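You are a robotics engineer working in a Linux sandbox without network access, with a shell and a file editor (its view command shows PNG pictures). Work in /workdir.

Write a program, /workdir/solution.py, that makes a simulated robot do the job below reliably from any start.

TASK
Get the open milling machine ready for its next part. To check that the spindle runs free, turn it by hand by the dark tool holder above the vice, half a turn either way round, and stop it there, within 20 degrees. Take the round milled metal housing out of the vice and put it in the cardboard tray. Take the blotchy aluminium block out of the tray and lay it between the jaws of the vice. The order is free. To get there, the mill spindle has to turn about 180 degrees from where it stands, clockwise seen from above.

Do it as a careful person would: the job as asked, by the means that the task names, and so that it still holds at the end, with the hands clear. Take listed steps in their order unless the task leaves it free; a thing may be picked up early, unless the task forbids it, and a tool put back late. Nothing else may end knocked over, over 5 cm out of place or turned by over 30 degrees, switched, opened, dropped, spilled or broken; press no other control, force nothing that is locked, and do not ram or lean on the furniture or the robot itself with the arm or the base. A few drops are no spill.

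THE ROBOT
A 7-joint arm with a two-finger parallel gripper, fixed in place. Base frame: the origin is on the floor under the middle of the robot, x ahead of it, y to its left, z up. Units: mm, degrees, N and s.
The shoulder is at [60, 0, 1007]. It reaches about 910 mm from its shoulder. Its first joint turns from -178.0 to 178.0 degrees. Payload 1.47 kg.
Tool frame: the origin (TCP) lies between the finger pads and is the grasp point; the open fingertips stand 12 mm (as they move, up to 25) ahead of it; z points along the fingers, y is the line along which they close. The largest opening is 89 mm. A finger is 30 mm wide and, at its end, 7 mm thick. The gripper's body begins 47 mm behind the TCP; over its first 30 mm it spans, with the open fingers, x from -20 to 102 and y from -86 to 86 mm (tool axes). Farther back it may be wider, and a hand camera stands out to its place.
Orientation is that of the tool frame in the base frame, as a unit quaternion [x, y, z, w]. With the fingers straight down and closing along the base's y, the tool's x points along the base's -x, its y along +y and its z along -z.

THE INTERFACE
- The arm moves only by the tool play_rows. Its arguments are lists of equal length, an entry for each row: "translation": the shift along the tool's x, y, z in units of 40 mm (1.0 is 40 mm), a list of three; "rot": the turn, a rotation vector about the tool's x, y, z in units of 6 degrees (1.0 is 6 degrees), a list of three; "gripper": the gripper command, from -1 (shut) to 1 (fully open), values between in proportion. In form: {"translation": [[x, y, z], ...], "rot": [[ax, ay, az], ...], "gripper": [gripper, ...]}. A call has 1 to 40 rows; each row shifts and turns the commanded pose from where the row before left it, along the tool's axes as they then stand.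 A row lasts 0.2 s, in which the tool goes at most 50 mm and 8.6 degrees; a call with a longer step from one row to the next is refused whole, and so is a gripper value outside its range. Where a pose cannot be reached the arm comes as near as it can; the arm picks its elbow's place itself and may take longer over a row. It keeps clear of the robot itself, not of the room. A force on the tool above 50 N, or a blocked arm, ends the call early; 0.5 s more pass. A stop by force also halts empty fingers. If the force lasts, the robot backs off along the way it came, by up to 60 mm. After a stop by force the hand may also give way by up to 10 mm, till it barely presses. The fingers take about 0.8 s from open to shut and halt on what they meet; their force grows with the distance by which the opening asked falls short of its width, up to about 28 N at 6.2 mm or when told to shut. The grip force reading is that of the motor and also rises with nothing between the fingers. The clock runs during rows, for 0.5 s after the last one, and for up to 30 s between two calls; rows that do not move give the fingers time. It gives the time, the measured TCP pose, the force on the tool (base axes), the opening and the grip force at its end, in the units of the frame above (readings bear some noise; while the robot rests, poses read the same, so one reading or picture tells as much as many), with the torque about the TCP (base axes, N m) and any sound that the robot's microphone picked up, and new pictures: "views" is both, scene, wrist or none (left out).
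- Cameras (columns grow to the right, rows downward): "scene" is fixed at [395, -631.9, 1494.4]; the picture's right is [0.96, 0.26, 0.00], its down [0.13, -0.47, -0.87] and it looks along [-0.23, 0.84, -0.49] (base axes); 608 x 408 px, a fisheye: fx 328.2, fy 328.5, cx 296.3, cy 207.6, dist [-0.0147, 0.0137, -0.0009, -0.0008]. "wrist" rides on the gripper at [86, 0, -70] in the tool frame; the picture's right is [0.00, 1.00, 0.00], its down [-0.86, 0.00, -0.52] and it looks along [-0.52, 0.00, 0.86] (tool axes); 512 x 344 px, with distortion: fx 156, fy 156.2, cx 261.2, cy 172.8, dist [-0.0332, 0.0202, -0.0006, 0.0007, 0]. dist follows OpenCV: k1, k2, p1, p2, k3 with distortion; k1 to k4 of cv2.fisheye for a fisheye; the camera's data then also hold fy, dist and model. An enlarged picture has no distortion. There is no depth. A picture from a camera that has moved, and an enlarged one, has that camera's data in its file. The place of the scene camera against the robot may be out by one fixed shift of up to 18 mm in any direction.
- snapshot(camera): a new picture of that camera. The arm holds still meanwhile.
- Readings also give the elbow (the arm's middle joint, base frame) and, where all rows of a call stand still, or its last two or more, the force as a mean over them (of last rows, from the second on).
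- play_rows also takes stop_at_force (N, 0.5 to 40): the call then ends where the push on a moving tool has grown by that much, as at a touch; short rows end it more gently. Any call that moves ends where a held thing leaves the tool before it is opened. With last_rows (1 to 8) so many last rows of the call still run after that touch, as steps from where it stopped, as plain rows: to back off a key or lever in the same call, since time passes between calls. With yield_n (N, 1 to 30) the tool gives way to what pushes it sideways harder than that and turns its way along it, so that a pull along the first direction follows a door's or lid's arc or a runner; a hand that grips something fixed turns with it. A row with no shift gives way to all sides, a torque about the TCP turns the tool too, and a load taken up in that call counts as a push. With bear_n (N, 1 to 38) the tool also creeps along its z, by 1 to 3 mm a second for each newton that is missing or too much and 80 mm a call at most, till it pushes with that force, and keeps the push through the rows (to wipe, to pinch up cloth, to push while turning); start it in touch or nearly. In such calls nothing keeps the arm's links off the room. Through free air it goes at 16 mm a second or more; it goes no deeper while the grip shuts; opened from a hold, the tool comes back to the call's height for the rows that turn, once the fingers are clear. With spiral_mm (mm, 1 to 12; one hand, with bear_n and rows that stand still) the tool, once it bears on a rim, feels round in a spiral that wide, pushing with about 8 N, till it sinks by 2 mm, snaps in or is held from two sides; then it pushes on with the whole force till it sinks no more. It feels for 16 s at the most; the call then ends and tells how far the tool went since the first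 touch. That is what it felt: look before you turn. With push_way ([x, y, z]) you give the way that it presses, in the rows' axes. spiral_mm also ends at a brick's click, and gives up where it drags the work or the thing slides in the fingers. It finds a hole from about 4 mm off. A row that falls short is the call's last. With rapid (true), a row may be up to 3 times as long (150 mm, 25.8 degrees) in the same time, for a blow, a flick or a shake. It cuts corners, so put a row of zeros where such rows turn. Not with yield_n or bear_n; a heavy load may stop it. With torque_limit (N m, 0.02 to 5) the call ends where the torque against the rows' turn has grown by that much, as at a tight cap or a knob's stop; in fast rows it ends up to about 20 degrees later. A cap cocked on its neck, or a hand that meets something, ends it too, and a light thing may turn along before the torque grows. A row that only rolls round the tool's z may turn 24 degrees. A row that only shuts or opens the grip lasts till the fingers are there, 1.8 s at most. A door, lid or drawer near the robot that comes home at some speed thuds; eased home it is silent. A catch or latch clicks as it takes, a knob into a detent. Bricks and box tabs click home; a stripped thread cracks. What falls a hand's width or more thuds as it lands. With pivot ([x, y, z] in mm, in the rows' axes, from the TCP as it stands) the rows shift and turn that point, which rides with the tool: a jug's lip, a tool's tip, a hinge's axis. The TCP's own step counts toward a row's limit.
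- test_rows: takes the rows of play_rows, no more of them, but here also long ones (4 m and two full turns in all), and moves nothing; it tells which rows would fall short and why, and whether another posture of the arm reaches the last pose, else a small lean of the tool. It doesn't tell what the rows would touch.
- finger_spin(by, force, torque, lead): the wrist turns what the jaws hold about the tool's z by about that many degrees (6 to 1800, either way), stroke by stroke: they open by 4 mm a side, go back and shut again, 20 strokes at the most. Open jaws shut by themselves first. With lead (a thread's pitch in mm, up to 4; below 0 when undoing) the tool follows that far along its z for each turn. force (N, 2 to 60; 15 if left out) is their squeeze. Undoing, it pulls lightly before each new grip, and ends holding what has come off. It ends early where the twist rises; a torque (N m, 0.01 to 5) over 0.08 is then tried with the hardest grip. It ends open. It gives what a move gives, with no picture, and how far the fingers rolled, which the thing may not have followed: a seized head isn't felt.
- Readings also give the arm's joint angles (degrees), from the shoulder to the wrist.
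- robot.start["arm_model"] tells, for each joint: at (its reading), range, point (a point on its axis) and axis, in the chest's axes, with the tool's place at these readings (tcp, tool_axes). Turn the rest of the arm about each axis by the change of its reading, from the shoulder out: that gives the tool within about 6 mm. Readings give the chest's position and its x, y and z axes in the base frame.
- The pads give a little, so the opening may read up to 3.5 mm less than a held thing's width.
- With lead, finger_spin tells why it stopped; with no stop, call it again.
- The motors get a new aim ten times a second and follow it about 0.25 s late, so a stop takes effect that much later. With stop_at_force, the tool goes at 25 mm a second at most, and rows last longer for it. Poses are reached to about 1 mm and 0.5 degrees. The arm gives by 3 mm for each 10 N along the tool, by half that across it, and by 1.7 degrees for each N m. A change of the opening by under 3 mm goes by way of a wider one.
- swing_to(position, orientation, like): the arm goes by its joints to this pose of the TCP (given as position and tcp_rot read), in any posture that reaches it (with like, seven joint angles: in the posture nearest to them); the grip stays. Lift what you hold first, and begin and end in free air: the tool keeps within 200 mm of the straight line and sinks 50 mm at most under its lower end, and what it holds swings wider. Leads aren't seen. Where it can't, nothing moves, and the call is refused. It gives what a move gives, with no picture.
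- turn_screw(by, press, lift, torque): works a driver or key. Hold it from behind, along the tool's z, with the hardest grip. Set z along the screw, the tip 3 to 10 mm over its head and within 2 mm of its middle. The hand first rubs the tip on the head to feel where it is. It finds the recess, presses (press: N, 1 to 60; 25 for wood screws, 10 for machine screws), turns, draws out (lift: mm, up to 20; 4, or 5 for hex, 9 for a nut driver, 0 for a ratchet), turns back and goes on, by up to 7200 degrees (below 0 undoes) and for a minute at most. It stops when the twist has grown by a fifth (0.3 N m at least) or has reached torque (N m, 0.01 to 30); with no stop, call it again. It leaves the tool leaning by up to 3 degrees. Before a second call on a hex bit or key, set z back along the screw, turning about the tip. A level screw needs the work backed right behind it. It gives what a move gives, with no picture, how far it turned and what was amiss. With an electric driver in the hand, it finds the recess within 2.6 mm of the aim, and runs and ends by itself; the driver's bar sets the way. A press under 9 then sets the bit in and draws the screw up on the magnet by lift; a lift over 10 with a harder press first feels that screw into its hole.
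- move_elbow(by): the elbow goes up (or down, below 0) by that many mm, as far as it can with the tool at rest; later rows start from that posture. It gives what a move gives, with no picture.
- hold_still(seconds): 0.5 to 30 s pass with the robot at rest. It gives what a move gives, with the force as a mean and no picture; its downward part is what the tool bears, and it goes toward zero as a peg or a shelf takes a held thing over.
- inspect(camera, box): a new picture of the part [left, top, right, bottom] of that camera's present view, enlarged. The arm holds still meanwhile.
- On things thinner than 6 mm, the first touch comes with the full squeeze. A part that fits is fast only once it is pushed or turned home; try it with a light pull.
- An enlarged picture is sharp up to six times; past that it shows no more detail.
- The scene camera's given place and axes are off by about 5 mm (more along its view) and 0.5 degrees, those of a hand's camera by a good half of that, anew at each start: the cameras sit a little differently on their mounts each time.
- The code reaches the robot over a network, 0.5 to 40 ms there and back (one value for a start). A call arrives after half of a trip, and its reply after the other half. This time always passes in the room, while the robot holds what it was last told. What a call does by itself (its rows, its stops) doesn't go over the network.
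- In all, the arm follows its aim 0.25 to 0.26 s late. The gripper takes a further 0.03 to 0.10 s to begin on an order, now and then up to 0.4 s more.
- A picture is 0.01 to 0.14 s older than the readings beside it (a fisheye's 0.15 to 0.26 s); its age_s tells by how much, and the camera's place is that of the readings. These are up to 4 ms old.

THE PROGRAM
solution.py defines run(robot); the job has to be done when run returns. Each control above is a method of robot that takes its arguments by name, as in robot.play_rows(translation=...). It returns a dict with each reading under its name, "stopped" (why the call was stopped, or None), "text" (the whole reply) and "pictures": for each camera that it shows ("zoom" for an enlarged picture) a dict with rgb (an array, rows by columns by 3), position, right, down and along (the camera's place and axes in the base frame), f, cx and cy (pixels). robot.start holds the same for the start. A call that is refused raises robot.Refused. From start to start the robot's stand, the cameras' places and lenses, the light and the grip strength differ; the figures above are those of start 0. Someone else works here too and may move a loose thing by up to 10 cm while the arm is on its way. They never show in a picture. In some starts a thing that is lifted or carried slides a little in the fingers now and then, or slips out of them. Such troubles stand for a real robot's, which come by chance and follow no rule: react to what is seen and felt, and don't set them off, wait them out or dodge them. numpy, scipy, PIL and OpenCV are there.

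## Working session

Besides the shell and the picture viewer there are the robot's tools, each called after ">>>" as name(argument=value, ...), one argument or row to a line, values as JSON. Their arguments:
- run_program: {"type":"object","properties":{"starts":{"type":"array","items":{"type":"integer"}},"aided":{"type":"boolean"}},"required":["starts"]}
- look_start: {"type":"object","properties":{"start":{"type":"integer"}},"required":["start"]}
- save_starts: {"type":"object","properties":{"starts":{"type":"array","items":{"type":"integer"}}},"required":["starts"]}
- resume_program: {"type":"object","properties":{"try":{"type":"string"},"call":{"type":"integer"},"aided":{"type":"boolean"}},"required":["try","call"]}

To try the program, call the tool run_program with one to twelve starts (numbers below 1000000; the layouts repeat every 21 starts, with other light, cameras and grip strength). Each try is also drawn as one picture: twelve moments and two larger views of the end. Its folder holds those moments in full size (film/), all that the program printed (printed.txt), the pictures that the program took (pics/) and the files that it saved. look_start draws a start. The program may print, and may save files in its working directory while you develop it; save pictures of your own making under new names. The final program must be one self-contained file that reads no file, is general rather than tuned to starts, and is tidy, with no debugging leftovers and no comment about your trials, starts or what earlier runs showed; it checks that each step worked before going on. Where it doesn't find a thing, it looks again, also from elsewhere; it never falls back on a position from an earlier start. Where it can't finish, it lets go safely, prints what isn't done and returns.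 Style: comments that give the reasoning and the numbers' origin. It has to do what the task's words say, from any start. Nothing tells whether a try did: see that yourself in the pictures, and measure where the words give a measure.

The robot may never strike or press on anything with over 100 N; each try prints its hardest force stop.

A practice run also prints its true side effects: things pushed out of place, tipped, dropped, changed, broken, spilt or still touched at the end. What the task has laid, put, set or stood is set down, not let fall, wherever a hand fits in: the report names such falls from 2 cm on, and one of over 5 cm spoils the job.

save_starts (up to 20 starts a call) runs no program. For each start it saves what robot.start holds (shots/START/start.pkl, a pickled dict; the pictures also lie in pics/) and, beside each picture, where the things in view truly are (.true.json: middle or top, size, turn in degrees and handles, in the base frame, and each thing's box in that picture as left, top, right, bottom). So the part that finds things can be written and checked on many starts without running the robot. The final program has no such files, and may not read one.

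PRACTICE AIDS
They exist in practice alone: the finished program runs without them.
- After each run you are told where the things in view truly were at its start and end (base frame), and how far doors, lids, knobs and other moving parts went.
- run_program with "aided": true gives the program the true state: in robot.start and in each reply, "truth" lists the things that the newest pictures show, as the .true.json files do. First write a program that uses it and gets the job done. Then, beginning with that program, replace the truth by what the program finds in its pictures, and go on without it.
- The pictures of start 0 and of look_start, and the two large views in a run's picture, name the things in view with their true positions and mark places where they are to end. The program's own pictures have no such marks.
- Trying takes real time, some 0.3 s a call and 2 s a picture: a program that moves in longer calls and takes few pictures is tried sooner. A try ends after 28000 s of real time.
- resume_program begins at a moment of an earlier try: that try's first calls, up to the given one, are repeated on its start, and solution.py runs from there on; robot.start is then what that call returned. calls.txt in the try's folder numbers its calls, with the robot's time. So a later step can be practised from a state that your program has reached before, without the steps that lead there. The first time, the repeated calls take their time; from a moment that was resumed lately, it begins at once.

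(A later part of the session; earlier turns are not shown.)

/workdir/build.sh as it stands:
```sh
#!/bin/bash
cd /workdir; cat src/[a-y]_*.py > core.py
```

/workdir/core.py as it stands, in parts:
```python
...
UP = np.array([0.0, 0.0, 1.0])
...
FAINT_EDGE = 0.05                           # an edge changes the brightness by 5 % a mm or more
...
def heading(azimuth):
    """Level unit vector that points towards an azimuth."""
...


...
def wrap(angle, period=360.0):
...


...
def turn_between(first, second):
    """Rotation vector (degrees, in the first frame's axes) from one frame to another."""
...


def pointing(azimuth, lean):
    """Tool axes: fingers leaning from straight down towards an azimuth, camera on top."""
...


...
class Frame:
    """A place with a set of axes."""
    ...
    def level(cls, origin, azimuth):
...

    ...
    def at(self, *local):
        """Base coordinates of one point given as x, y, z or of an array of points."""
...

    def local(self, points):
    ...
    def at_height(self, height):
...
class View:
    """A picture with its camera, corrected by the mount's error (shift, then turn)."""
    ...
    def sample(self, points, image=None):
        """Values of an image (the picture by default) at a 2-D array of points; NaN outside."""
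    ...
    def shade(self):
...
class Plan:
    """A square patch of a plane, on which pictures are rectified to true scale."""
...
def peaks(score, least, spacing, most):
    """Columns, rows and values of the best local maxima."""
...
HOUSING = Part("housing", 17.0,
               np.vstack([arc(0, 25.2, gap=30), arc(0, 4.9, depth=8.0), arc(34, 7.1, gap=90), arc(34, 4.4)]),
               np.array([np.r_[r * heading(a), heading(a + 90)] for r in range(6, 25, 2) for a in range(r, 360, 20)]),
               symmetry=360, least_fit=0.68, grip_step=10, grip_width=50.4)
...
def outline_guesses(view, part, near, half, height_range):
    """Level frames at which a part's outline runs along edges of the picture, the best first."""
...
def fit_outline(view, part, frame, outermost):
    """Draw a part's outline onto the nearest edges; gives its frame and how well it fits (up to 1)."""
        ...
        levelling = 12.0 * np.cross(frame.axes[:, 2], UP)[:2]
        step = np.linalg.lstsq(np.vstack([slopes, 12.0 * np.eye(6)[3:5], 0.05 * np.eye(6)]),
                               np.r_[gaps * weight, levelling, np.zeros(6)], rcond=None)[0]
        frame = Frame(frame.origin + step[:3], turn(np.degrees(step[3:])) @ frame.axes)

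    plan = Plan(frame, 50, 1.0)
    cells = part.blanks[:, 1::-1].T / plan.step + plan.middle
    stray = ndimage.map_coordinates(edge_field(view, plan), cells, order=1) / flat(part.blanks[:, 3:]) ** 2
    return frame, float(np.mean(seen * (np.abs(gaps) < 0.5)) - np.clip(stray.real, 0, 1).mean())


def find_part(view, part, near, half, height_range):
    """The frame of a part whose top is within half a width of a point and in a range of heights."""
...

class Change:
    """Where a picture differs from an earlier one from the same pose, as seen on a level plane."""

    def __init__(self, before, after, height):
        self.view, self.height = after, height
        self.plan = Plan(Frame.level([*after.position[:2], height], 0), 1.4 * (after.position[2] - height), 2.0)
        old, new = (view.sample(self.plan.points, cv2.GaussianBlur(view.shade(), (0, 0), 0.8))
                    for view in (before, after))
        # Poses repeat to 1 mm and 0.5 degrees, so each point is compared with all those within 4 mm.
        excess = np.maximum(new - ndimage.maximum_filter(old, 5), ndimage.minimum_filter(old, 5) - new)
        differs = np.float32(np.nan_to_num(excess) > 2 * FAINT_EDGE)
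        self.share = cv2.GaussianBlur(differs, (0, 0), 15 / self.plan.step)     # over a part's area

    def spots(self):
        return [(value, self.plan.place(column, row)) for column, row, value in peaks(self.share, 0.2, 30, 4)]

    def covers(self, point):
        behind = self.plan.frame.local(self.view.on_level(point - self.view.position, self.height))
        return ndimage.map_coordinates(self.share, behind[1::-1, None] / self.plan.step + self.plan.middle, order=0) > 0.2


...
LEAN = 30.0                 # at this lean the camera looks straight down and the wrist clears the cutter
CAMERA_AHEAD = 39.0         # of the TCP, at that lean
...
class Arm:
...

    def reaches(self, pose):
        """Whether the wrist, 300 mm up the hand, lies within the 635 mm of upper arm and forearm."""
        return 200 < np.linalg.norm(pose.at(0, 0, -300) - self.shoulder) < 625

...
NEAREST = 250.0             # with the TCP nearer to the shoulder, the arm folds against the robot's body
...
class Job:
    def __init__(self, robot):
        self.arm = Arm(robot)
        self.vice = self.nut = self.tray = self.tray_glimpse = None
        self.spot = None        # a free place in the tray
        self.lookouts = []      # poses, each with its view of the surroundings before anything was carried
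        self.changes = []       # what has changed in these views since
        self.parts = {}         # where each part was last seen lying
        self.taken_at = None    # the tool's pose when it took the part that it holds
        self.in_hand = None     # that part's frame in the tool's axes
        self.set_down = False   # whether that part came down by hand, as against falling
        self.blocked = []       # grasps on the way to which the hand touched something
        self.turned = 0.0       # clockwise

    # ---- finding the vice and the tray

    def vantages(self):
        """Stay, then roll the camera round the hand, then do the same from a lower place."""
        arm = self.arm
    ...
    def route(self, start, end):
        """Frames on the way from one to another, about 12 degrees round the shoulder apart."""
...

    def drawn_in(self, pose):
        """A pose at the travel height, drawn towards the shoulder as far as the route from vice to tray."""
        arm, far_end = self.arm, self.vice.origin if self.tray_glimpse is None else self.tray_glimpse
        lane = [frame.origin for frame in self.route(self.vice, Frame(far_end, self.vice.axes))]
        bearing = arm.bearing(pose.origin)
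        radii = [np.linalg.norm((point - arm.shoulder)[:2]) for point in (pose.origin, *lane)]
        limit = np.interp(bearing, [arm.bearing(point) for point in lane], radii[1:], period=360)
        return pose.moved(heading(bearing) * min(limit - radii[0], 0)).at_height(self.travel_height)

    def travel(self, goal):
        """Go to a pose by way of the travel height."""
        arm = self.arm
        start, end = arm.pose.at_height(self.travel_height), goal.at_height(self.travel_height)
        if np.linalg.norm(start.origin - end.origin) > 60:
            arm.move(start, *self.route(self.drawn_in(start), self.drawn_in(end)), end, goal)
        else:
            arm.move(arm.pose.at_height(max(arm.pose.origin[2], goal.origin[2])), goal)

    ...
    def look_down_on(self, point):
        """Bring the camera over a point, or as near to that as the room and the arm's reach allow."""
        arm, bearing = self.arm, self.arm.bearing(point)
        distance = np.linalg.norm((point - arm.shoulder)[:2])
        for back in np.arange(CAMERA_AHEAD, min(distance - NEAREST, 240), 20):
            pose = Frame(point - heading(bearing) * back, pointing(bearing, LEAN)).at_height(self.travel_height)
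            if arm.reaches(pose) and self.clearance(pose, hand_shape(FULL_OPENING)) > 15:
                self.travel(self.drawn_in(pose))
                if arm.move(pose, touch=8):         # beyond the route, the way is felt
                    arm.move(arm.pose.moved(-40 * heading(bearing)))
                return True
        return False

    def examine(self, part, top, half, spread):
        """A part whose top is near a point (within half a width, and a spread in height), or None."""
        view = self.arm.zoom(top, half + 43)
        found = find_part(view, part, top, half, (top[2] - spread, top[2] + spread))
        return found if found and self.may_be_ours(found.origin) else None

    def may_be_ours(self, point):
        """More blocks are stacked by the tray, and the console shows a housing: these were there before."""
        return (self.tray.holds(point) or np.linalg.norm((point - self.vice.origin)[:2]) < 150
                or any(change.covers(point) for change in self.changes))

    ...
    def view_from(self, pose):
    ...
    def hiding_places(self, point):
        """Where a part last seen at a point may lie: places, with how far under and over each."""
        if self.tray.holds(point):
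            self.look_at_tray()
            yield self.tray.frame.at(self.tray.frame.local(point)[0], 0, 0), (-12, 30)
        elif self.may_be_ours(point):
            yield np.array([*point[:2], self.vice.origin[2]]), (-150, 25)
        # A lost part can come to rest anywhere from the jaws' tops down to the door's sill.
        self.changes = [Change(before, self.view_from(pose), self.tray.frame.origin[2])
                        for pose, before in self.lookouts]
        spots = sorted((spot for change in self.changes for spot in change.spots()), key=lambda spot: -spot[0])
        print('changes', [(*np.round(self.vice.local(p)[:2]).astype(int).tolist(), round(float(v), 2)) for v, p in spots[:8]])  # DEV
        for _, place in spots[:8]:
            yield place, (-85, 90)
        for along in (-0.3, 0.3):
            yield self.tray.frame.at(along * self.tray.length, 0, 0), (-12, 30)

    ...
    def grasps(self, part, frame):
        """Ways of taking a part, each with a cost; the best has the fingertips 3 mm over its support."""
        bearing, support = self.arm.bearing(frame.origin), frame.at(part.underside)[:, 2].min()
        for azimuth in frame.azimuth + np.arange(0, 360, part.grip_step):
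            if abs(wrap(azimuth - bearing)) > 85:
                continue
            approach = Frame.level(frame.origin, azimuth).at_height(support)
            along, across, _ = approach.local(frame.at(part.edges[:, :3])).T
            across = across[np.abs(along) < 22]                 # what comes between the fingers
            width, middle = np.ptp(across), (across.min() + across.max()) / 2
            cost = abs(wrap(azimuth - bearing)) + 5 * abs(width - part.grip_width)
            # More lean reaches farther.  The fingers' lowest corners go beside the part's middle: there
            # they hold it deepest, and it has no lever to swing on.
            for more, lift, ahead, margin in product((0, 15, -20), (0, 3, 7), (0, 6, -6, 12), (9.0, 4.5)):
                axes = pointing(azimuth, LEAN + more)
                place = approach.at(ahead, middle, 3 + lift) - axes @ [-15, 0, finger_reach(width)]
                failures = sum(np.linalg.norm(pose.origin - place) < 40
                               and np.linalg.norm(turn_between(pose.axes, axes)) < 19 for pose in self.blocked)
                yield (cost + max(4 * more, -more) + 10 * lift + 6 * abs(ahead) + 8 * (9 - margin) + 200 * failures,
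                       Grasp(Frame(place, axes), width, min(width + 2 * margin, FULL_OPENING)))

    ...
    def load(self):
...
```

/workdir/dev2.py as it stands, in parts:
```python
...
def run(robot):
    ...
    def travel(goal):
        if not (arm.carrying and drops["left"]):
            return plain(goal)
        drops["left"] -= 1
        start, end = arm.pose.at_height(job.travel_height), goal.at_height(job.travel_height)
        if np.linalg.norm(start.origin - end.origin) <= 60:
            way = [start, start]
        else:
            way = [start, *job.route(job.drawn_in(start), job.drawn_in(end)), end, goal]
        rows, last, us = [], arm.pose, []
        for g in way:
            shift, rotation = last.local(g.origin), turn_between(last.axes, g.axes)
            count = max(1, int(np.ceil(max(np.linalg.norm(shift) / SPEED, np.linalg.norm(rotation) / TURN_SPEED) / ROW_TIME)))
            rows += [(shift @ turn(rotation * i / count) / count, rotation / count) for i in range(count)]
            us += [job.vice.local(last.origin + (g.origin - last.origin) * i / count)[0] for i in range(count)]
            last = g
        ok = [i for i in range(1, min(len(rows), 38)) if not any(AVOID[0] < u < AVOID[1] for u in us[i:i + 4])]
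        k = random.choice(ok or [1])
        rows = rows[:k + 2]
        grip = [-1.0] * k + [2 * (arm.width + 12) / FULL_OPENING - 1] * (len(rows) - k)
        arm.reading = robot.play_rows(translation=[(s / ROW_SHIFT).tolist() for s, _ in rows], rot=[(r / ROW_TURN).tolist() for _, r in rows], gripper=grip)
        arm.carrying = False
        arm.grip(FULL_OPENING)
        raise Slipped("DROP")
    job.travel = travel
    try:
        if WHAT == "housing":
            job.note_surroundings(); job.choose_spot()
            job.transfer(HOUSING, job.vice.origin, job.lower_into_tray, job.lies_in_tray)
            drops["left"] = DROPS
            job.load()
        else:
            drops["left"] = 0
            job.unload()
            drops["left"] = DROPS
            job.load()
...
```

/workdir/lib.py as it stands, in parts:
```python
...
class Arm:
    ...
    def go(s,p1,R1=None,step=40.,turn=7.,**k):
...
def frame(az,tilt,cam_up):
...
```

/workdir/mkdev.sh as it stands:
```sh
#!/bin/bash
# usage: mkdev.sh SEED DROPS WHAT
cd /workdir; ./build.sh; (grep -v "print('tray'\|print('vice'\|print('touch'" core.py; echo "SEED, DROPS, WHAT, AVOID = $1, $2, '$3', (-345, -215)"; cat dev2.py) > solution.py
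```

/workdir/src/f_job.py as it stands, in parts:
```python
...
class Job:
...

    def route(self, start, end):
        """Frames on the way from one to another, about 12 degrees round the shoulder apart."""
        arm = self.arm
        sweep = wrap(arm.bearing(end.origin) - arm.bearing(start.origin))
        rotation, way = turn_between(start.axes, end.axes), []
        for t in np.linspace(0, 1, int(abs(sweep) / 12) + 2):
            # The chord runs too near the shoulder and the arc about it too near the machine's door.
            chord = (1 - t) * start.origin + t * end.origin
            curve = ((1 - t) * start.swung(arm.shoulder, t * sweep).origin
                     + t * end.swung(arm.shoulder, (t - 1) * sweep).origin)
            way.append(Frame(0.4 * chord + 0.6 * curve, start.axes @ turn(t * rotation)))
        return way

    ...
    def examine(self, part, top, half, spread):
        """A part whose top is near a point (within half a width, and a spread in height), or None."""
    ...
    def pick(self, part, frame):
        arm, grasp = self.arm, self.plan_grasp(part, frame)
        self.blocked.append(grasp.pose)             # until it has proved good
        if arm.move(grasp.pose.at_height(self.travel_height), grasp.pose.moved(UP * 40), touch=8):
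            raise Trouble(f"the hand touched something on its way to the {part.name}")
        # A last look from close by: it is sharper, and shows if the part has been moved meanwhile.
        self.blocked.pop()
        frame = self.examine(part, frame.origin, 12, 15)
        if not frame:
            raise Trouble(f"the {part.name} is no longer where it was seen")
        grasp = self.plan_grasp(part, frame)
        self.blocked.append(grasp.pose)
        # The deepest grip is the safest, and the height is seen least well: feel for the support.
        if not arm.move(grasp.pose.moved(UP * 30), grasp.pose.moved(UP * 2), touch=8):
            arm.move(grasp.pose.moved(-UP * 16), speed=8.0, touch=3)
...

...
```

>>> run_program(
  starts=[0,1,19,22],
)

```text
start 0: the program ran to its end; ended at 333 s after 219 calls; force stops 0; side effects: tarnished aluminium block was let fall 4 cm into its place; picture: runs/025_start0/film.png
truly, at the start (base frame, mm): mill spindle middle [431.0, 361.0, 1273.0], turned to 0.0 degrees (shut 0.0, open 360.0); milled metal housing middle [426.0, 355.0, 944.0], turned -135.0 degrees; cardboard tray middle [218.0, -491.0, 886.0], turned -136.0 degrees; tarnished aluminium block middle [197.0, -469.0, 873.0], turned -135.0 degrees; machine vice top [431.0, 361.0, 930.0], turned -135.0 degrees; screen console middle [292.0, -166.0, 902.0], turned -135.0 degrees; console run button middle [276.0, -290.0, 940.0], slid to -0.0 (shut 0.0, open 2.0)
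truly, at the end (base frame, mm): mill spindle middle [431.0, 361.0, 1273.0], turned to 0.0 degrees (shut 0.0, open 360.0); milled metal housing middle [290.0, -554.0, 871.0], turned -12.0 degrees; cardboard tray middle [218.0, -491.0, 886.0], turned -136.0 degrees; tarnished aluminium block middle [432.0, 359.0, 940.0], turned -43.0 degrees; machine vice top [431.0, 361.0, 930.0], turned -135.0 degrees; vice jaw middle [470.0, 399.0, 935.0], slid to 0.0 (shut 0.0, open 19.0)
truly, parts that move: mill spindle turns from 0 (shut) to 360 (open) degrees: 0 at the start, 0 to 0 on the way, 0 at the end; console run button slides from 0 (shut) to 2 (open) mm: -0 at the start, -0 to -0 on the way, -0 at the end; vice jaw slides from 0 (shut) to 19 (open) mm: 0 at the start, 0 to 0 on the way, 0 at the end
found housing [ 1. -1. 22.] 180 tilt 2 0.92 t 43.5
grasp [ 4. -0. 30.] 0 51.0 0.95 dz -4.0
Trying again: DROP
at [-589. -447.   87.]
changes [(-528, -451, 0.96), (-530, -449, 0.85), (-534, -452, 0.74), (76, 68, 0.36), (35, -13, 0.32), (3, 28, 0.29), (-296, -531, 0.24), (96, 357, 0.21)]
found housing [-528. -453.  -56.] 116 tilt 1 0.74 t 85.4
Trying again: the housing is no longer where it was seen
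changes [(-557, -501, 0.96), (-561, -507, 0.81), (-559, -511, 0.75), (35, -12, 0.37), (76, 67, 0.33), (2, 26, 0.32), (-12, -448, 0.3), (-463, -253, 0.26)]
found housing [-559. -507.  -59.] 113 tilt 1 0.83 t 124.7
grasp [-547. -517.  -42.] -38 50.0 0.72 dz 2.4
Trying again: DROP
at [-544. -480.   85.]
changes [(-526, -532, 0.98), (-527, -533, 0.9), (-532, -542, 0.72), (-109, -341, 0.69), (-270, -157, 0.59), (15, -491, 0.41), (35, -12, 0.39), (76, 69, 0.37)]
found housing [-525. -535.  -54.] 157 tilt 1 0.72 t 167.0
grasp [-520. -546.  -42.] -65 50.8 0.82 dz 5.0
Trying again: DROP
at [-521. -440.   84.]
changes [(-503, -585, 0.96), (-508, -586, 0.92), (-511, -589, 0.88), (-752, -197, 0.48), (-44, -520, 0.39), (35, -14, 0.34), (3, 28, 0.32), (75, 66, 0.32)]
found housing [-518. -588.  -56.] -15 tilt 0 0.69 t 211.6
grasp [-515. -592.  -40.] -55 50.9 0.83 dz 4.4
found housing [-752. -538.  -49.] -57 tilt 1 0.99 t 247.5
found block [-754. -419.  -49.] 0 tilt 3 0.97 t 252.4
grasp [-754. -422.  -39.] -90 63.6 0.95 dz 2.2
Trying again: DROP
at [ 5. -1. 57.]
found block [ 3.  7. 20.] 95 tilt 2 0.95 t 277.4
grasp [ 6.  7. 27.] 5 63.7 0.92 dz 0.5
Trying again: DROP
at [ 6.  7. 85.]
found block [-11.  -5.  22.] 95 tilt 4 0.92 t 293.9
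grasp [-7. -5. 27.] 4 63.4 0.95 dz -0.8
Trying again: DROP
at [-8. -5. 84.]
found block [  3. -22.  29.] 66 tilt 3 0.97 t 309.2
grasp [  6. -25.  27.] -24 63.8 0.83 dz -6.7
found block [-1. -3. 20.] 92 tilt 1 0.9 t 333.1

start 1: the program ran to its end; ended at 138 s after 109 calls; force stops 0; side effects: part on the floor; picture: runs/025_start1/film.png
truly, at the start (base frame, mm): mill spindle middle [502.0, 290.0, 1273.0], turned to 0.0 degrees (shut 0.0, open 360.0); milled metal housing middle [497.0, 285.0, 944.0], turned -135.0 degrees; cardboard tray middle [289.0, -561.0, 886.0], turned -136.0 degrees; tarnished aluminium block middle [268.0, -540.0, 873.0], turned -135.0 degrees; machine vice top [502.0, 290.0, 930.0], turned -135.0 degrees; spindle head middle [595.0, 383.0, 1506.0], slid to 0.0 (shut 0.0, open 250.0)
truly, at the end (base frame, mm): mill spindle middle [502.0, 290.0, 1273.0], turned to 0.0 degrees (shut 0.0, open 360.0); cardboard tray middle [289.0, -561.0, 886.0], turned -136.0 degrees; tarnished aluminium block middle [268.0, -540.0, 873.0], turned -135.0 degrees; machine vice top [502.0, 290.0, 930.0], turned -135.0 degrees; aluminium block middle [228.0, -736.0, 908.0], turned -135.0 degrees; aluminium block middle [267.0, -777.0, 908.0], turned -135.0 degrees; aluminium block middle [228.0, -736.0, 889.0], turned -135.0 degrees; aluminium block middle [187.0, -696.0, 908.0], turned -135.0 degrees; aluminium block middle [267.0, -777.0, 889.0], turned -135.0 degrees; aluminium block middle [187.0, -696.0, 889.0], turned -135.0 degrees; aluminium block middle [228.0, -736.0, 870.0], turned -135.0 degrees; aluminium block middle [307.0, -817.0, 908.0], turned -135.0 degrees; aluminium block middle [268.0, -777.0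, 870.0], turned -135.0 degrees; aluminium block middle [187.0, -695.0, 870.0], turned -135.0 degrees; aluminium block middle [307.0, -817.0, 889.0], turned -135.0 degrees; aluminium block middle [147.0, -655.0, 908.0], turned -135.0 degrees
truly, parts that move: mill spindle turns from 0 (shut) to 360 (open) degrees: 0 at the start, 0 to 0 on the way, 0 at the end; spindle head slides from 0 (shut) to 250 (open) mm: 0 at the start, 0 to 0 on the way, 0 at the end; vice jaw slides from 0 (shut) to 19 (open) mm: 0 at the start, 0 to 0 on the way, 0 at the end; console run button slides from 0 (shut) to 2 (open) mm: -0 at the start, -0 to -0 on the way, -0 at the end
found housing [ 1. -0. 22.] 180 tilt 1 0.94 t 46.6
grasp [ 4. -1. 30.] -10 50.9 0.93 dz -4.6
Trying again: DROP
at [-103. -157.   84.]
changes [(49, 46, 0.67), (-6, 30, 0.48), (7, 23, 0.46), (41, -20, 0.34), (-256, -103, 0.27)]
FAILED the housing was not found 136.7

start 19: the program ran to its end; ended at 265 s after 203 calls; force stops 0; side effects: part was dropped, not set down; milled metal housing was let fall 12 cm into its place; tarnished aluminium block was let fall 4 cm into its place; picture: runs/025_start19/film.png
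truly, at the start (base frame, mm): milled metal housing middle [250.0, 603.0, 944.0], turned -90.0 degrees; cardboard tray middle [701.0, -143.0, 886.0], turned -91.0 degrees; tarnished aluminium block middle [671.0, -142.0, 873.0], turned -90.0 degrees; machine vice top [250.0, 610.0, 930.0], turned -90.0 degrees; braided console lead middle [408.0, 44.0, 845.0]; console run button middle [600.0, 40.0, 940.0], slid to -0.0 (shut 0.0, open 2.0); screen console middle [524.0, 139.0, 902.0], turned -90.0 degrees
truly, at the end (base frame, mm): milled metal housing middle [712.0, -66.0, 871.0], turned 162.0 degrees; cardboard tray middle [702.0, -141.0, 886.0], turned -91.0 degrees; tarnished aluminium block middle [247.0, 611.0, 940.0], turned 7.0 degrees; machine vice top [250.0, 610.0, 930.0], turned -90.0 degrees; vice jaw middle [250.0, 665.0, 935.0], slid to 0.0 (shut 0.0, open 19.0)
truly, parts that move: console run button slides from 0 (shut) to 2 (open) mm: -0 at the start, -0 to -0 on the way, -0 at the end; mill spindle turns from 0 (shut) to 360 (open) degrees: 0 at the start, 0 to 0 on the way, 0 at the end; vice jaw slides from 0 (shut) to 19 (open) mm: 0 at the start, 0 to 0 on the way, 0 at the end; coolant reservoir lid turns from 0 (shut) to 92 (open) degrees: -0 at the start, -0 to -0 on the way, -0 at the end; vice valve turns from 0 (shut) to 90 (open) degrees: 0 at the start, 0 to 0 on the way, 0 at the end
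found housing [ 1. -0. 22.] 180 tilt 1 0.89 t 52.4
grasp [ 5. -1. 30.] -21 51.2 0.89 dz -4.5
Trying again: DROP
at [-572. -420.   84.]
changes [(-430, -466, 0.95), (30, 5, 0.72), (-434, -457, 0.65), (-421, -461, 0.41), (-102, -88, 0.34), (-136, -320, 0.34), (-243, 408, 0.31), (2, -447, 0.25)]
found housing [-433. -473.  -51.] 93 tilt 1 0.96 t 95.3
grasp [-436. -475.  -40.] -77 51.1 0.89 dz 0.2
Trying again: DROP
at [-744. -479.   86.]
found housing [-681. -468.  -49.] 73 tilt 0 0.92 t 120.4
Trying again: the fingers have no room round the housing
found housing [-681. -468.  -49.] 72 tilt 0 0.9 t 129.2
Trying again: the fingers have no room round the housing
found housing [-681. -469.  -49.] 72 tilt 0 0.9 t 138.3
Trying again: the fingers have no room round the housing
found housing [-681. -468.  -50.] 72 tilt 1 0.89 t 147.5
Trying again: the fingers have no room round the housing
found housing [-681. -468.  -49.] 72 tilt 0 0.91 t 156.6
found block [-754. -420.  -49.] 0 tilt 3 0.97 t 162.3
grasp [-754. -420.  -40.] -89 63.6 0.95 dz 2.2
Trying again: DROP
at [ 5.  0. 57.]
found block [-2.  2. 20.] -84 tilt 2 0.94 t 186.4
grasp [ 1.  2. 27.] 6 63.6 0.94 dz 0.5
Trying again: DROP
at [ 1.  2. 87.]
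found block [-1.  0. 20.] -87 tilt 1 0.91 t 202.3
Trying again: the block is no longer where it was seen
found block [-1.  1. 20.] -87 tilt 2 0.92 t 209.8
grasp [ 2.  2. 28.] 3 63.8 0.9 dz -0.3
Trying again: DROP
at [ 1.  0. 84.]
found block [-3.  2. 20.] -87 tilt 2 0.87 t 225.9
grasp [ 2.  2. 27.] 3 63.6 0.87 dz -1.3
Trying again: the part slipped out of the fingers
at [ 1.  1. 52.]
found block [-1.  2. 20.] -86 tilt 2 0.91 t 245.6
grasp [ 5.  4. 28.] 4 63.5 0.92 dz -0.1
Trying again: the part slipped out of the fingers
at [ 6.  4. 65.]
found block [ 1.  3. 19.] -83 tilt 2 0.92 t 265.2

start 22: the program ran to its end; ended at 249 s after 157 calls; force stops 1, the hardest at 64 N; side effects: spare was dropped, not set down; part was dropped, not set down; milled metal housing was let fall 12 cm into its place; tarnished aluminium block was let fall 12 cm into its place; picture: runs/025_start22/film.png
truly, at the start (base frame, mm): mill spindle middle [502.0, 290.0, 1273.0], turned to 0.0 degrees (shut 0.0, open 360.0); milled metal housing middle [497.0, 285.0, 944.0], turned -135.0 degrees; cardboard tray middle [289.0, -561.0, 886.0], turned -136.0 degrees; tarnished aluminium block middle [268.0, -540.0, 873.0], turned -135.0 degrees; machine vice top [502.0, 290.0, 930.0], turned -135.0 degrees; screen console middle [362.0, -237.0, 902.0], turned -135.0 degrees; console run button middle [346.0, -361.0, 940.0], slid to -0.0 (shut 0.0, open 2.0); braided console lead middle [213.0, -222.0, 845.0]
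truly, at the end (base frame, mm): mill spindle middle [502.0, 290.0, 1273.0], turned to 0.0 degrees (shut 0.0, open 360.0); milled metal housing middle [364.0, -623.0, 871.0], turned 1.0 degrees; cardboard tray middle [293.0, -559.0, 886.0], turned -136.0 degrees; tarnished aluminium block middle [294.0, -503.0, 873.0], turned 70.0 degrees; machine vice top [502.0, 290.0, 930.0], turned -135.0 degrees; vice jaw middle [541.0, 329.0, 935.0], slid to 0.0 (shut 0.0, open 19.0); coolant reservoir lid middle [-9.0, 345.0, 826.0], turned to -0.0 degrees (shut 0.0, open 92.0); cycle start button middle [18.0, 371.0, 1290.0], slid to -0.0 (shut 0.0, open 4.0); feed hold button middle [-60.0, 449.0, 1290.0], slid to -0.0 (shut 0.0, open 4.0); oil reservoir lid middle [-136.0, 472.0, 826.0], turned to -0.0 degrees (shut 0.0, open 92.0)
truly, parts that move: mill spindle turns from 0 (shut) to 360 (open) degrees: 0 at the start, 0 to 0 on the way, 0 at the end; console run button slides from 0 (shut) to 2 (open) mm: -0 at the start, -0 to -0 on the way, -0 at the end; vice jaw slides from 0 (shut) to 19 (open) mm: 0 at the start, 0 to 0 on the way, 0 at the end; vice valve turns from 0 (shut) to 90 (open) degrees: 0 at the start, 0 to 0 on the way, 0 at the end; coolant reservoir lid turns from 0 (shut) to 92 (open) degrees: -0 at the start, -0 to -0 on the way, -0 at the end; main power switch turns from 0 (shut) to 90 (open) degrees: 90 at the start, 90 to 90 on the way, 90 at the end; cycle start button slides from 0 (shut) to 4 (open) mm: -0 at the start, -0 to -0 on the way, -0 at the end; feed hold button slides from 0 (shut) to 4 (open) mm: -0 at the start, -0 to -0 on the way, -0 at the end
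found housing [ 1. -0. 23.] 180 tilt 1 0.91 t 44.4
grasp [ 2. -1. 31.] -10 51.0 0.93 dz -4.1
Trying again: DROP
at [ -64. -105.   85.]
changes [(-20, -167, 0.83), (-15, -163, 0.82), (-24, -164, 0.82), (-58, -155, 0.6), (6, 25, 0.59), (-287, 242, 0.48), (37, -14, 0.46), (78, 48, 0.44)]
found housing [ -24. -166.  -50.] -2 tilt 1 0.99 t 88.9
grasp [ -22. -168.  -39.] -32 50.7 0.93 dz -0.7
Trying again: DROP
at [-756. -540.   41.]
found housing [-757. -549.  -48.] -69 tilt 1 1.0 t 119.7
grasp [-758. -551.  -36.] -108 50.8 0.93 dz 0.6
Trying again: DROP
at [-757. -550.   84.]
found housing [-755. -545.  -48.] -75 tilt 1 1.0 t 145.2
Trying again: the housing is no longer where it was seen
found housing [-800. -622.  -49.] -73 tilt 1 0.95 t 162.0
grasp [-795. -621.  -37.] -123 51.0 0.96 dz 0.2
found housing [-752. -542.  -49.] -44 tilt 1 1.0 t 203.6
found block [-753. -421.  -47.] 0 tilt 3 0.97 t 208.3
grasp [-753. -424.  -39.] -89 63.8 0.96 dz 1.7
Trying again: DROP
at [-618. -418.   86.]
changes [(-131, 457, 0.98), (-434, 174, 0.95), (16, 544, 0.95), (-52, 561, 0.93), (-693, -410, 0.89), (-744, -540, 0.89), (-704, -414, 0.87), (-765, -431, 0.69)]
FAILED a move was stopped: stopped in row 27: the force on the tool passed its limit at 64 N (the readings are from after the stop); the commanded pose is now the measured one 249.5
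```

```bash
cd /workdir; P=runs/025_start22/pics; W=($(ls $P/*_wrist.png)); n=${#W[@]}; echo ${W[@]##*/}; grep -n "inspect" runs/025_start0/calls.txt | awk '$2>80 && $2<215 {printf "%s:%s ", $1,$2}'; ls runs/025_start0/pics | grep zoom.png | tr '\n' ' '
```

```text
000_wrist.png 001_wrist.png 021_wrist.png 025_wrist.png 028_wrist.png 032_wrist.png 034_wrist.png 037_wrist.png 066_wrist.png 070_wrist.png 073_wrist.png 077_wrist.png 098_wrist.png 116_wrist.png 126_wrist.png 152_wrist.png 158_wrist.png 176_wrist.png 179_wrist.png 182_wrist.png 186_wrist.png
59:59:85.4 61:61:91.5 66:66:96.5 67:67:96.9 68:68:100.6 69:69:100.9 70:70:101.1 71:71:101.4 86:86:124.7 88:88:131.5 111:111:167.0 113:113:173.2 136:136:211.6 002_zoom.png 006_zoom.png 008_zoom.png 012_zoom.png 014_zoom.png 016_zoom.png 041_zoom.png 043_zoom.png 072_zoom.png 075_zoom.png 080_zoom.png 081_zoom.png 083_zoom.png 084_zoom.png 085_zoom.png 086_zoom.png 104_zoom.png 107_zoom.png 134_zoom.png 136_zoom.png 162_zoom.png 165_zoom.png 185_zoom.png 190_zoom.png 192_zoom.png 206_zoom.png 208_zoom.png 220_zoom.png 222_zoom.png 234_zoom.png 236_zoom.png 253_zoom.png 
```

```bash
cd /workdir; P=runs/025_start22/pics; Q=runs/025_start0/pics; python mont.py -c3 -s0.8 -g0.7 $P/021_wrist.png $P/176_wrist.png $P/179_wrist.png $Q/072_zoom.png $Q/107_zoom.png $Q/162_zoom.png
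```

```text
(no output)
```

View /workdir/m.png

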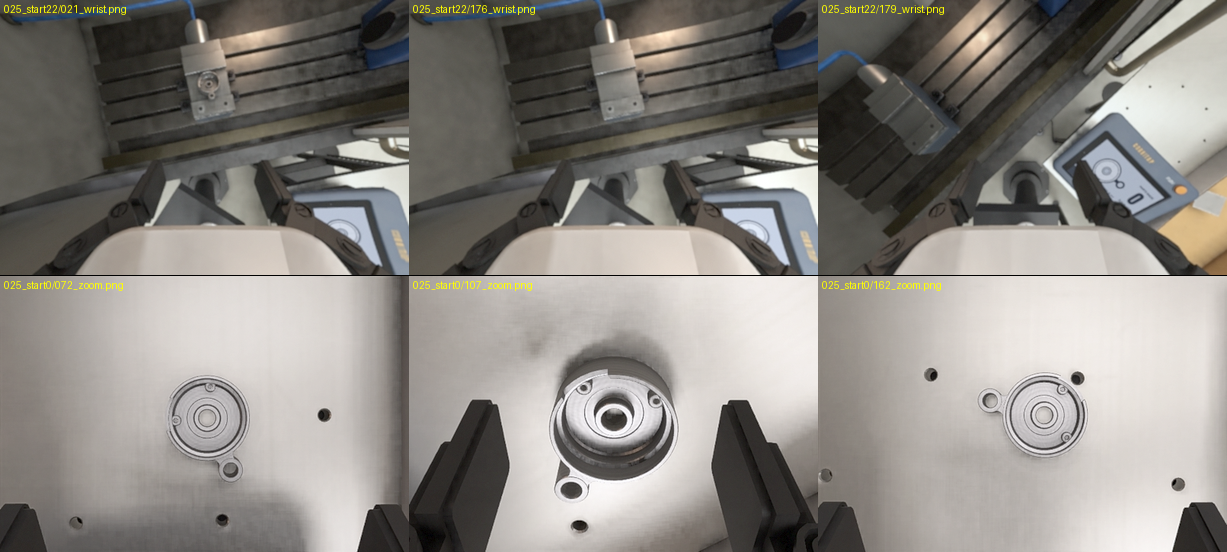

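```bash
cd /workdir; P=runs/025_start22/pics; python mont.py -c2 -s0.7 -g0.7 $P/028_wrist.png $P/182_wrist.png $P/032_wrist.png $P/186_wrist.png
```

```text
(no output)
```

View /workdir/m.png

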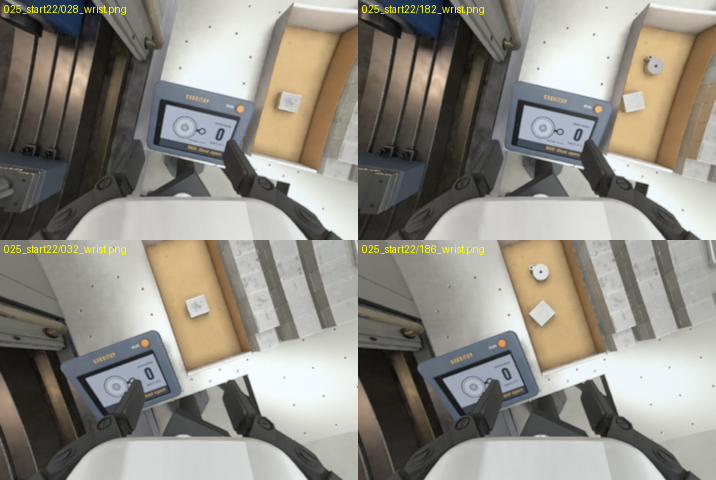

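```bash
cd /workdir; cat runs/018_start82/printed.txt | tail -n 8; ls runs/018_start82/pics | grep zoom.png | tr '\n' ' '; P=runs/018_start82/pics; F=($(ls $P/*zoom.png | awk -F/ '$4+0>=112' | head -n 3)); python mont.py -c3 -s0.8 -g0.7 ${F[@]}
```

```text
nut [ -0.  -0. 325.]
turned 180 180
found housing [ 1. -1. 22.] 180 0.93
grasp [ 0.  1. 30.] -20 51.2 0.91 fz 0.0
Trying again: the part slipped out of the fingers
Gave up putting the housing in the tray: the housing was not found
Not done: putting the housing in the tray; laying the block in the vice
169.6
002_zoom.png 005_zoom.png 006_zoom.png 010_zoom.png 011_zoom.png 014_zoom.png 015_zoom.png 016_zoom.png 020_zoom.png 021_zoom.png 022_zoom.png 025_zoom.png 029_zoom.png 031_zoom.png 035_zoom.png 037_zoom.png 040_zoom.png 045_zoom.png 048_zoom.png 050_zoom.png 053_zoom.png 059_zoom.png 065_zoom.png 072_zoom.png 078_zoom.png 084_zoom.png 091_zoom.png 097_zoom.png 100_zoom.png 113_zoom.png 114_zoom.png 115_zoom.png 117_zoom.png 118_zoom.png 119_zoom.png 121_zoom.png 122_zoom.png 123_zoom.png 124_zoom.png 125_zoom.png 126_zoom.png 129_zoom.png 130_zoom.png 131_zoom.png 132_zoom.png 133_zoom.png 134_zoom.png 137_zoom.png 138_zoom.png 139_zoom.png 140_zoom.png 141_zoom.png 142_zoom.png 144_zoom.png 145_zoom.png 146_zoom.png 148_zoom.png 149_zoom.png 150_zoom.png 152_zoom.png 153_zoom.png 154_zoom.png 155_zoom.png 156_zoom.png 157_zoom.png 160_zoom.png 161_zoom.png 162_zoom.png 163_zoom.png 164_zoom.png 165_zoom.png 167_zoom.png 168_zoom.png 169_zoom.png 171_zoom.png 172_zoom.png 173_zoom.png 
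```

View /workdir/m.png

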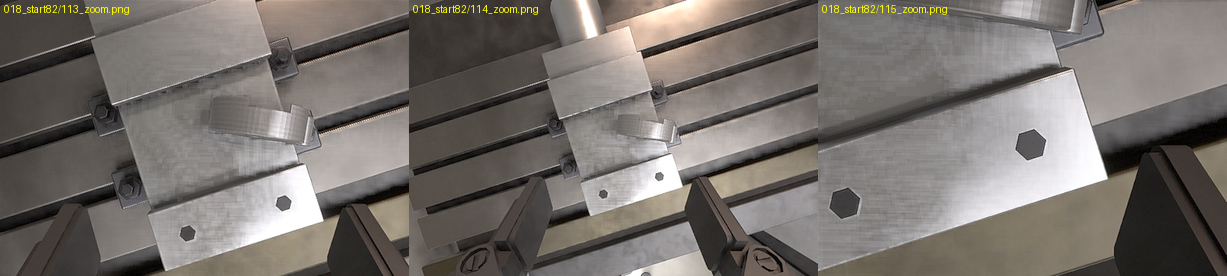

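```bash
cd /workdir; cat > t29.py <<'E'
from core import *
import geo,glob,sys,json
from PIL import Image
np.set_printoptions(precision=1,suppress=True,linewidth=200)
def share(before, after):
    # detail only: soft shadows drop out
    old,new=(cv2.GaussianBlur(v.shade(),(0,0),0.8)-cv2.GaussianBlur(v.shade(),(0,0),12) for v in (before,after))
    excess=np.maximum(new-ndimage.maximum_filter(old,5),ndimage.minimum_filter(old,5)-new)
    return cv2.GaussianBlur(np.float32(excess>0.08),(0,0),5)
rows=[]
for run,pairs in (('025_start22',((21,176),(25,179),(28,182),(32,186))),('025_start22',((21,66),(25,70),(28,73),(32,77)))):
    row=[]
    for a,b in pairs:
        A,B=(View(geo.load(f'runs/{run}/pics/{n:03d}_wrist.png')) for n in (a,b))
        print(a,b,B.position-A.position,turn_between(A.axes,B.axes),B.picture.get('age_s'))
        s=share(A,B); row.append(np.uint8(np.clip(B.rgb*0.5+s[...,None]*[255,0,0],0,255)))
    rows.append(np.hstack(row))
Image.fromarray(np.vstack(rows)).resize((1280,430)).save('m.png')
E
python t29.py
```

```text
21 176 [1.8 0.5 0.1] [-0.3 -0.2 -0.3] 0.036
25 179 [-1.2  0.4 -0.6] [ 0.1  0.2 -0.1] 0.044
28 182 [-1.1  0.8 -0.1] [ 0.5 -0.   0.1] 0.042
32 186 [-1.  -0.6  0.8] [0.1 0.2 0.2] 0.049
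21 66 [1.2 0.2 1.3] [-0.2 -0.5 -0.1] 0.037
25 70 [-0.5 -0.6 -0.1] [-0.2 -0.1  0.4] 0.031
28 73 [ 0.2  1.1 -2.1] [ 0.3 -0.1  0.5] 0.029
32 77 [-0.9 -1.3  0.5] [-0. -0. -0.] 0.041
```

View /workdir/m.png

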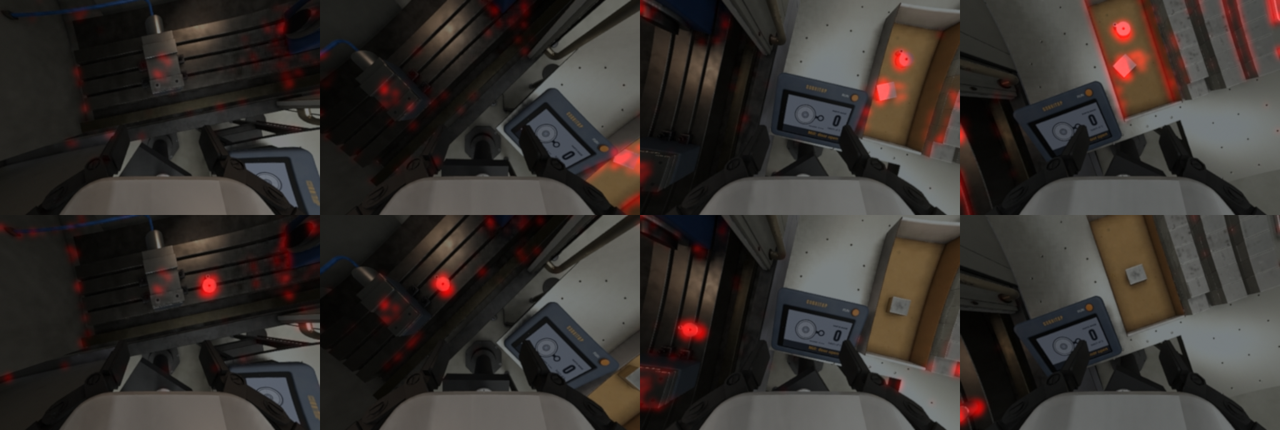

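```bash
cd /workdir; python - <<'E'
p='src/c_parts.py'; s=open(p).read()
s=s[:s.index("class Change:")]+'''def change_between(before, after):
    """Round each pixel, the share that differs from an earlier picture taken from the same pose."""
    # Only detail counts, for the arm's soft shadows come and go.
    old, new = (cv2.GaussianBlur(view.shade(), (0, 0), 0.8) - cv2.GaussianBlur(view.shade(), (0, 0), 12)
                for view in (before, after))
    # Poses repeat to 1 mm and 0.5 degrees, which is 2 pixels; a part is some 20 pixels across.
    excess = np.maximum(new - ndimage.maximum_filter(old, 5), ndimage.minimum_filter(old, 5) - new)
    return cv2.GaussianBlur(np.float32(excess > 1.6 * FAINT_EDGE), (0, 0), 5)


def novelty(changes, points):
    """How surely something has come or gone at a 2-D array of points: it must show in two views."""
    shares = np.sort([np.nan_to_num(view.sample(points, share)) for view, share in changes], 0)
    return np.sqrt(shares[-1] * shares[-2])
'''
s=s.replace('''    return frame, float(np.mean(seen * (np.abs(gaps) < 0.5))''','''    fit_outline.parts = seen.mean(), np.mean(np.abs(gaps) < 0.5), np.mean(np.abs(gaps) < 0.8), np.clip(stray.real, 0, 1).mean()  # DEV
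    return frame, float(np.mean(seen * (np.abs(gaps) < 0.5))''')
open(p,'w').write(s)

p='src/e_arm.py'; s=open(p).read()
s=s.replace('''    def reaches(self''','''    def distance(self, point):
        return np.linalg.norm((point - self.shoulder)[:2])

    def reaches(self''')
open(p,'w').write(s)

p='src/f_job.py'; s=open(p).read()
a=s.index("    def drawn_in("); b=s.index("    def travel(")
s=s[:a]+'''    def drawn_in(self, pose):
        """The nearest pose within the lane from vice to tray: no farther out or round, and facing outward."""
        arm, far_end = self.arm, self.vice.origin if self.tray_glimpse is None else self.tray_glimpse
        lane = [frame.origin for frame in self.route(self.vice, Frame(far_end, self.vice.axes))]
        bearing = arm.bearing(pose.origin)
        angles, radii = np.transpose(sorted((wrap(arm.bearing(p) - bearing), arm.distance(p)) for p in lane))
        bearing += np.clip(0, angles[0], angles[-1])
        place = arm.shoulder + heading(bearing) * min(arm.distance(pose.origin), np.interp(0, angles, radii))
        azimuth = bearing + np.clip(wrap(pose.azimuth - bearing), -28, 28)
        return Frame(place, pointing(azimuth, LEAN)).at_height(self.travel_height)

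'''+s[b:]
s=s.replace('''        distance = np.linalg.norm((point - arm.shoulder)[:2])
        for back in np.arange(CAMERA_AHEAD, min(distance - NEAREST, 240), 20):''','''        for back in np.arange(CAMERA_AHEAD, min(arm.distance(point) - NEAREST, 240), 20):''')
s=s.replace('''                or any(change.covers(point) for change in self.changes))''','''                or bool(self.changes) and novelty(self.changes, point[None, None]).item() > 0.25)''')
a=s.index("        # A lost part can come to rest anywhere"); b=s.index("        for along in (-0.3, 0.3):")
s=s[:a]+'''        self.changes = []
        for pose, before in self.lookouts:
            view = self.view_from(pose)
            self.changes.append((view, change_between(before, view)))
        # A lost part may roll far, and come to rest anywhere from the door's sill to the jaws' tops.
        plans = [Plan(Frame.level([*point[:2], self.vice.origin[2] + height], 0), 450, 5.0)
                 for height in range(-120, 41, 20)]
        scores = np.array([novelty(self.changes, plan.points) for plan in plans])
        print('changes', [(*np.round(self.vice.local(plans[scores[:, r, c].argmax()].place(c, r))).astype(int).tolist(), round(float(v), 2)) for c, r, v in peaks(scores.max(0), 0.25, 15, 5)])  # DEV
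        for column, row, _ in peaks(scores.max(0), 0.25, 15, 5):
            yield plans[scores[:, row, column].argmax()].place(column, row) - UP * 12, (-50, 50)
'''+s[b:]
s=s.replace("if abs(wrap(azimuth - bearing)) > 85:","if abs(wrap(azimuth - bearing)) > 120:")
s=s.replace('''        found = find_part(view, part, top, half, (top[2] - spread, top[2] + spread))
''','''        found = find_part(view, part, top, half, (top[2] - spread, top[2] + spread))
        import pickle; pickle.dump((view.picture, self.arm.mount_error, part.name, top, half, spread, find_part.score), open(f"ex_{self.arm.reading['time']:06.1f}.pkl", 'wb'))  # DEV
''')
open(p,'w').write(s)
E
./build.sh
cat > t30.py <<'E'
from core import *
import geo,glob,sys
np.set_printoptions(precision=2,suppress=True,linewidth=200)
V=Frame.level([431,361,930],45)
for n,loc in ((72,(-528,-453)),(104,(-559,-507)),(107,(-553,-512)),(134,(-525,-535)),(136,(-525,-535)),(162,(-518,-588)),(165,(-518,-588))):
    true=V.at(*loc,-53)
    v=View(geo.load(f'runs/025_start0/pics/{n:03d}_zoom.png'))
    fits=[fit_outline(v,HOUSING,g,o)+(fit_outline.parts,) for g in outline_guesses(v,HOUSING,true,35,(860,894))[:5] for o in (0,1)]
    fits.sort(key=lambda x:-x[1])
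    print(n,[(round(f.origin[2]-877),round(q,2),np.array(p)) for f,q,p in fits[:3]])
E
python t30.py
```

```text
72 [(-19, 0.93, array([1.  , 0.94, 0.99, 0.01])), (-20, 0.9, array([1.  , 0.91, 0.99, 0.01])), (-17, 0.9, array([1.  , 0.91, 0.96, 0.01]))]
104 [(-17, 0.91, array([1.  , 0.91, 0.95, 0.01])), (-20, 0.88, array([1.  , 0.89, 0.98, 0.01])), (-20, 0.87, array([1.  , 0.88, 0.99, 0.01]))]
107 [(-6, 0.74, array([1.  , 0.77, 0.96, 0.03])), (-6, 0.73, array([1.  , 0.76, 0.95, 0.02])), (-1, 0.7, array([1.  , 0.72, 0.89, 0.02]))]
134 [(-21, 0.92, array([1.  , 0.93, 1.  , 0.01])), (-21, 0.89, array([1.  , 0.89, 0.98, 0.01])), (-15, 0.84, array([1.  , 0.86, 0.98, 0.02]))]
136 [(1, 0.83, array([0.99, 0.87, 0.97, 0.04])), (1, 0.78, array([0.99, 0.83, 0.91, 0.04])), (0, 0.78, array([0.99, 0.82, 0.89, 0.03]))]
162 [(-12, 0.94, array([1.  , 0.95, 0.99, 0.01])), (-17, 0.93, array([1.  , 0.94, 0.96, 0.01])), (-13, 0.89, array([1.  , 0.89, 0.98, 0.  ]))]
165 [(-5, 0.89, array([1.  , 0.93, 0.98, 0.03])), (-7, 0.88, array([1.  , 0.9 , 0.98, 0.03])), (-7, 0.83, array([1.  , 0.86, 0.93, 0.03]))]
```

```bash
cd /workdir; python - <<'E'
p='src/f_job.py'; s=open(p).read()
s=s.replace("frame = self.examine(part, frame.origin, 12, 15)","frame = self.examine(part, frame.origin, 15, 22)")
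open(p,'w').write(s)
p='dev2.py'; s=open(p).read()
s=s.replace('''        drops["left"] -= 1
        start, end''','''        start, end''')
s=s.replace('''            way = [start, start]
        else:
''','''            return plain(goal)
        else:
            drops["left"] -= 1
''')
s=s.replace("k = random.choice(ok or [1])","ok = [i for i in ok if i < len(rows) - 6]\n        k = random.choice(ok or [1])")
s=s.replace('''    job.travel = travel
''','''    job.travel = travel
    def pick(part, frame, plain_pick=job.pick):
        return plain_pick(part, frame)
''')
open(p,'w').write(s)
E
sed -i 's/(-345, -215)/(-345, -100)/' mkdev.sh; ./mkdev.sh 2 3 housing; python -c "import solution"
```

```text
(no output)
```

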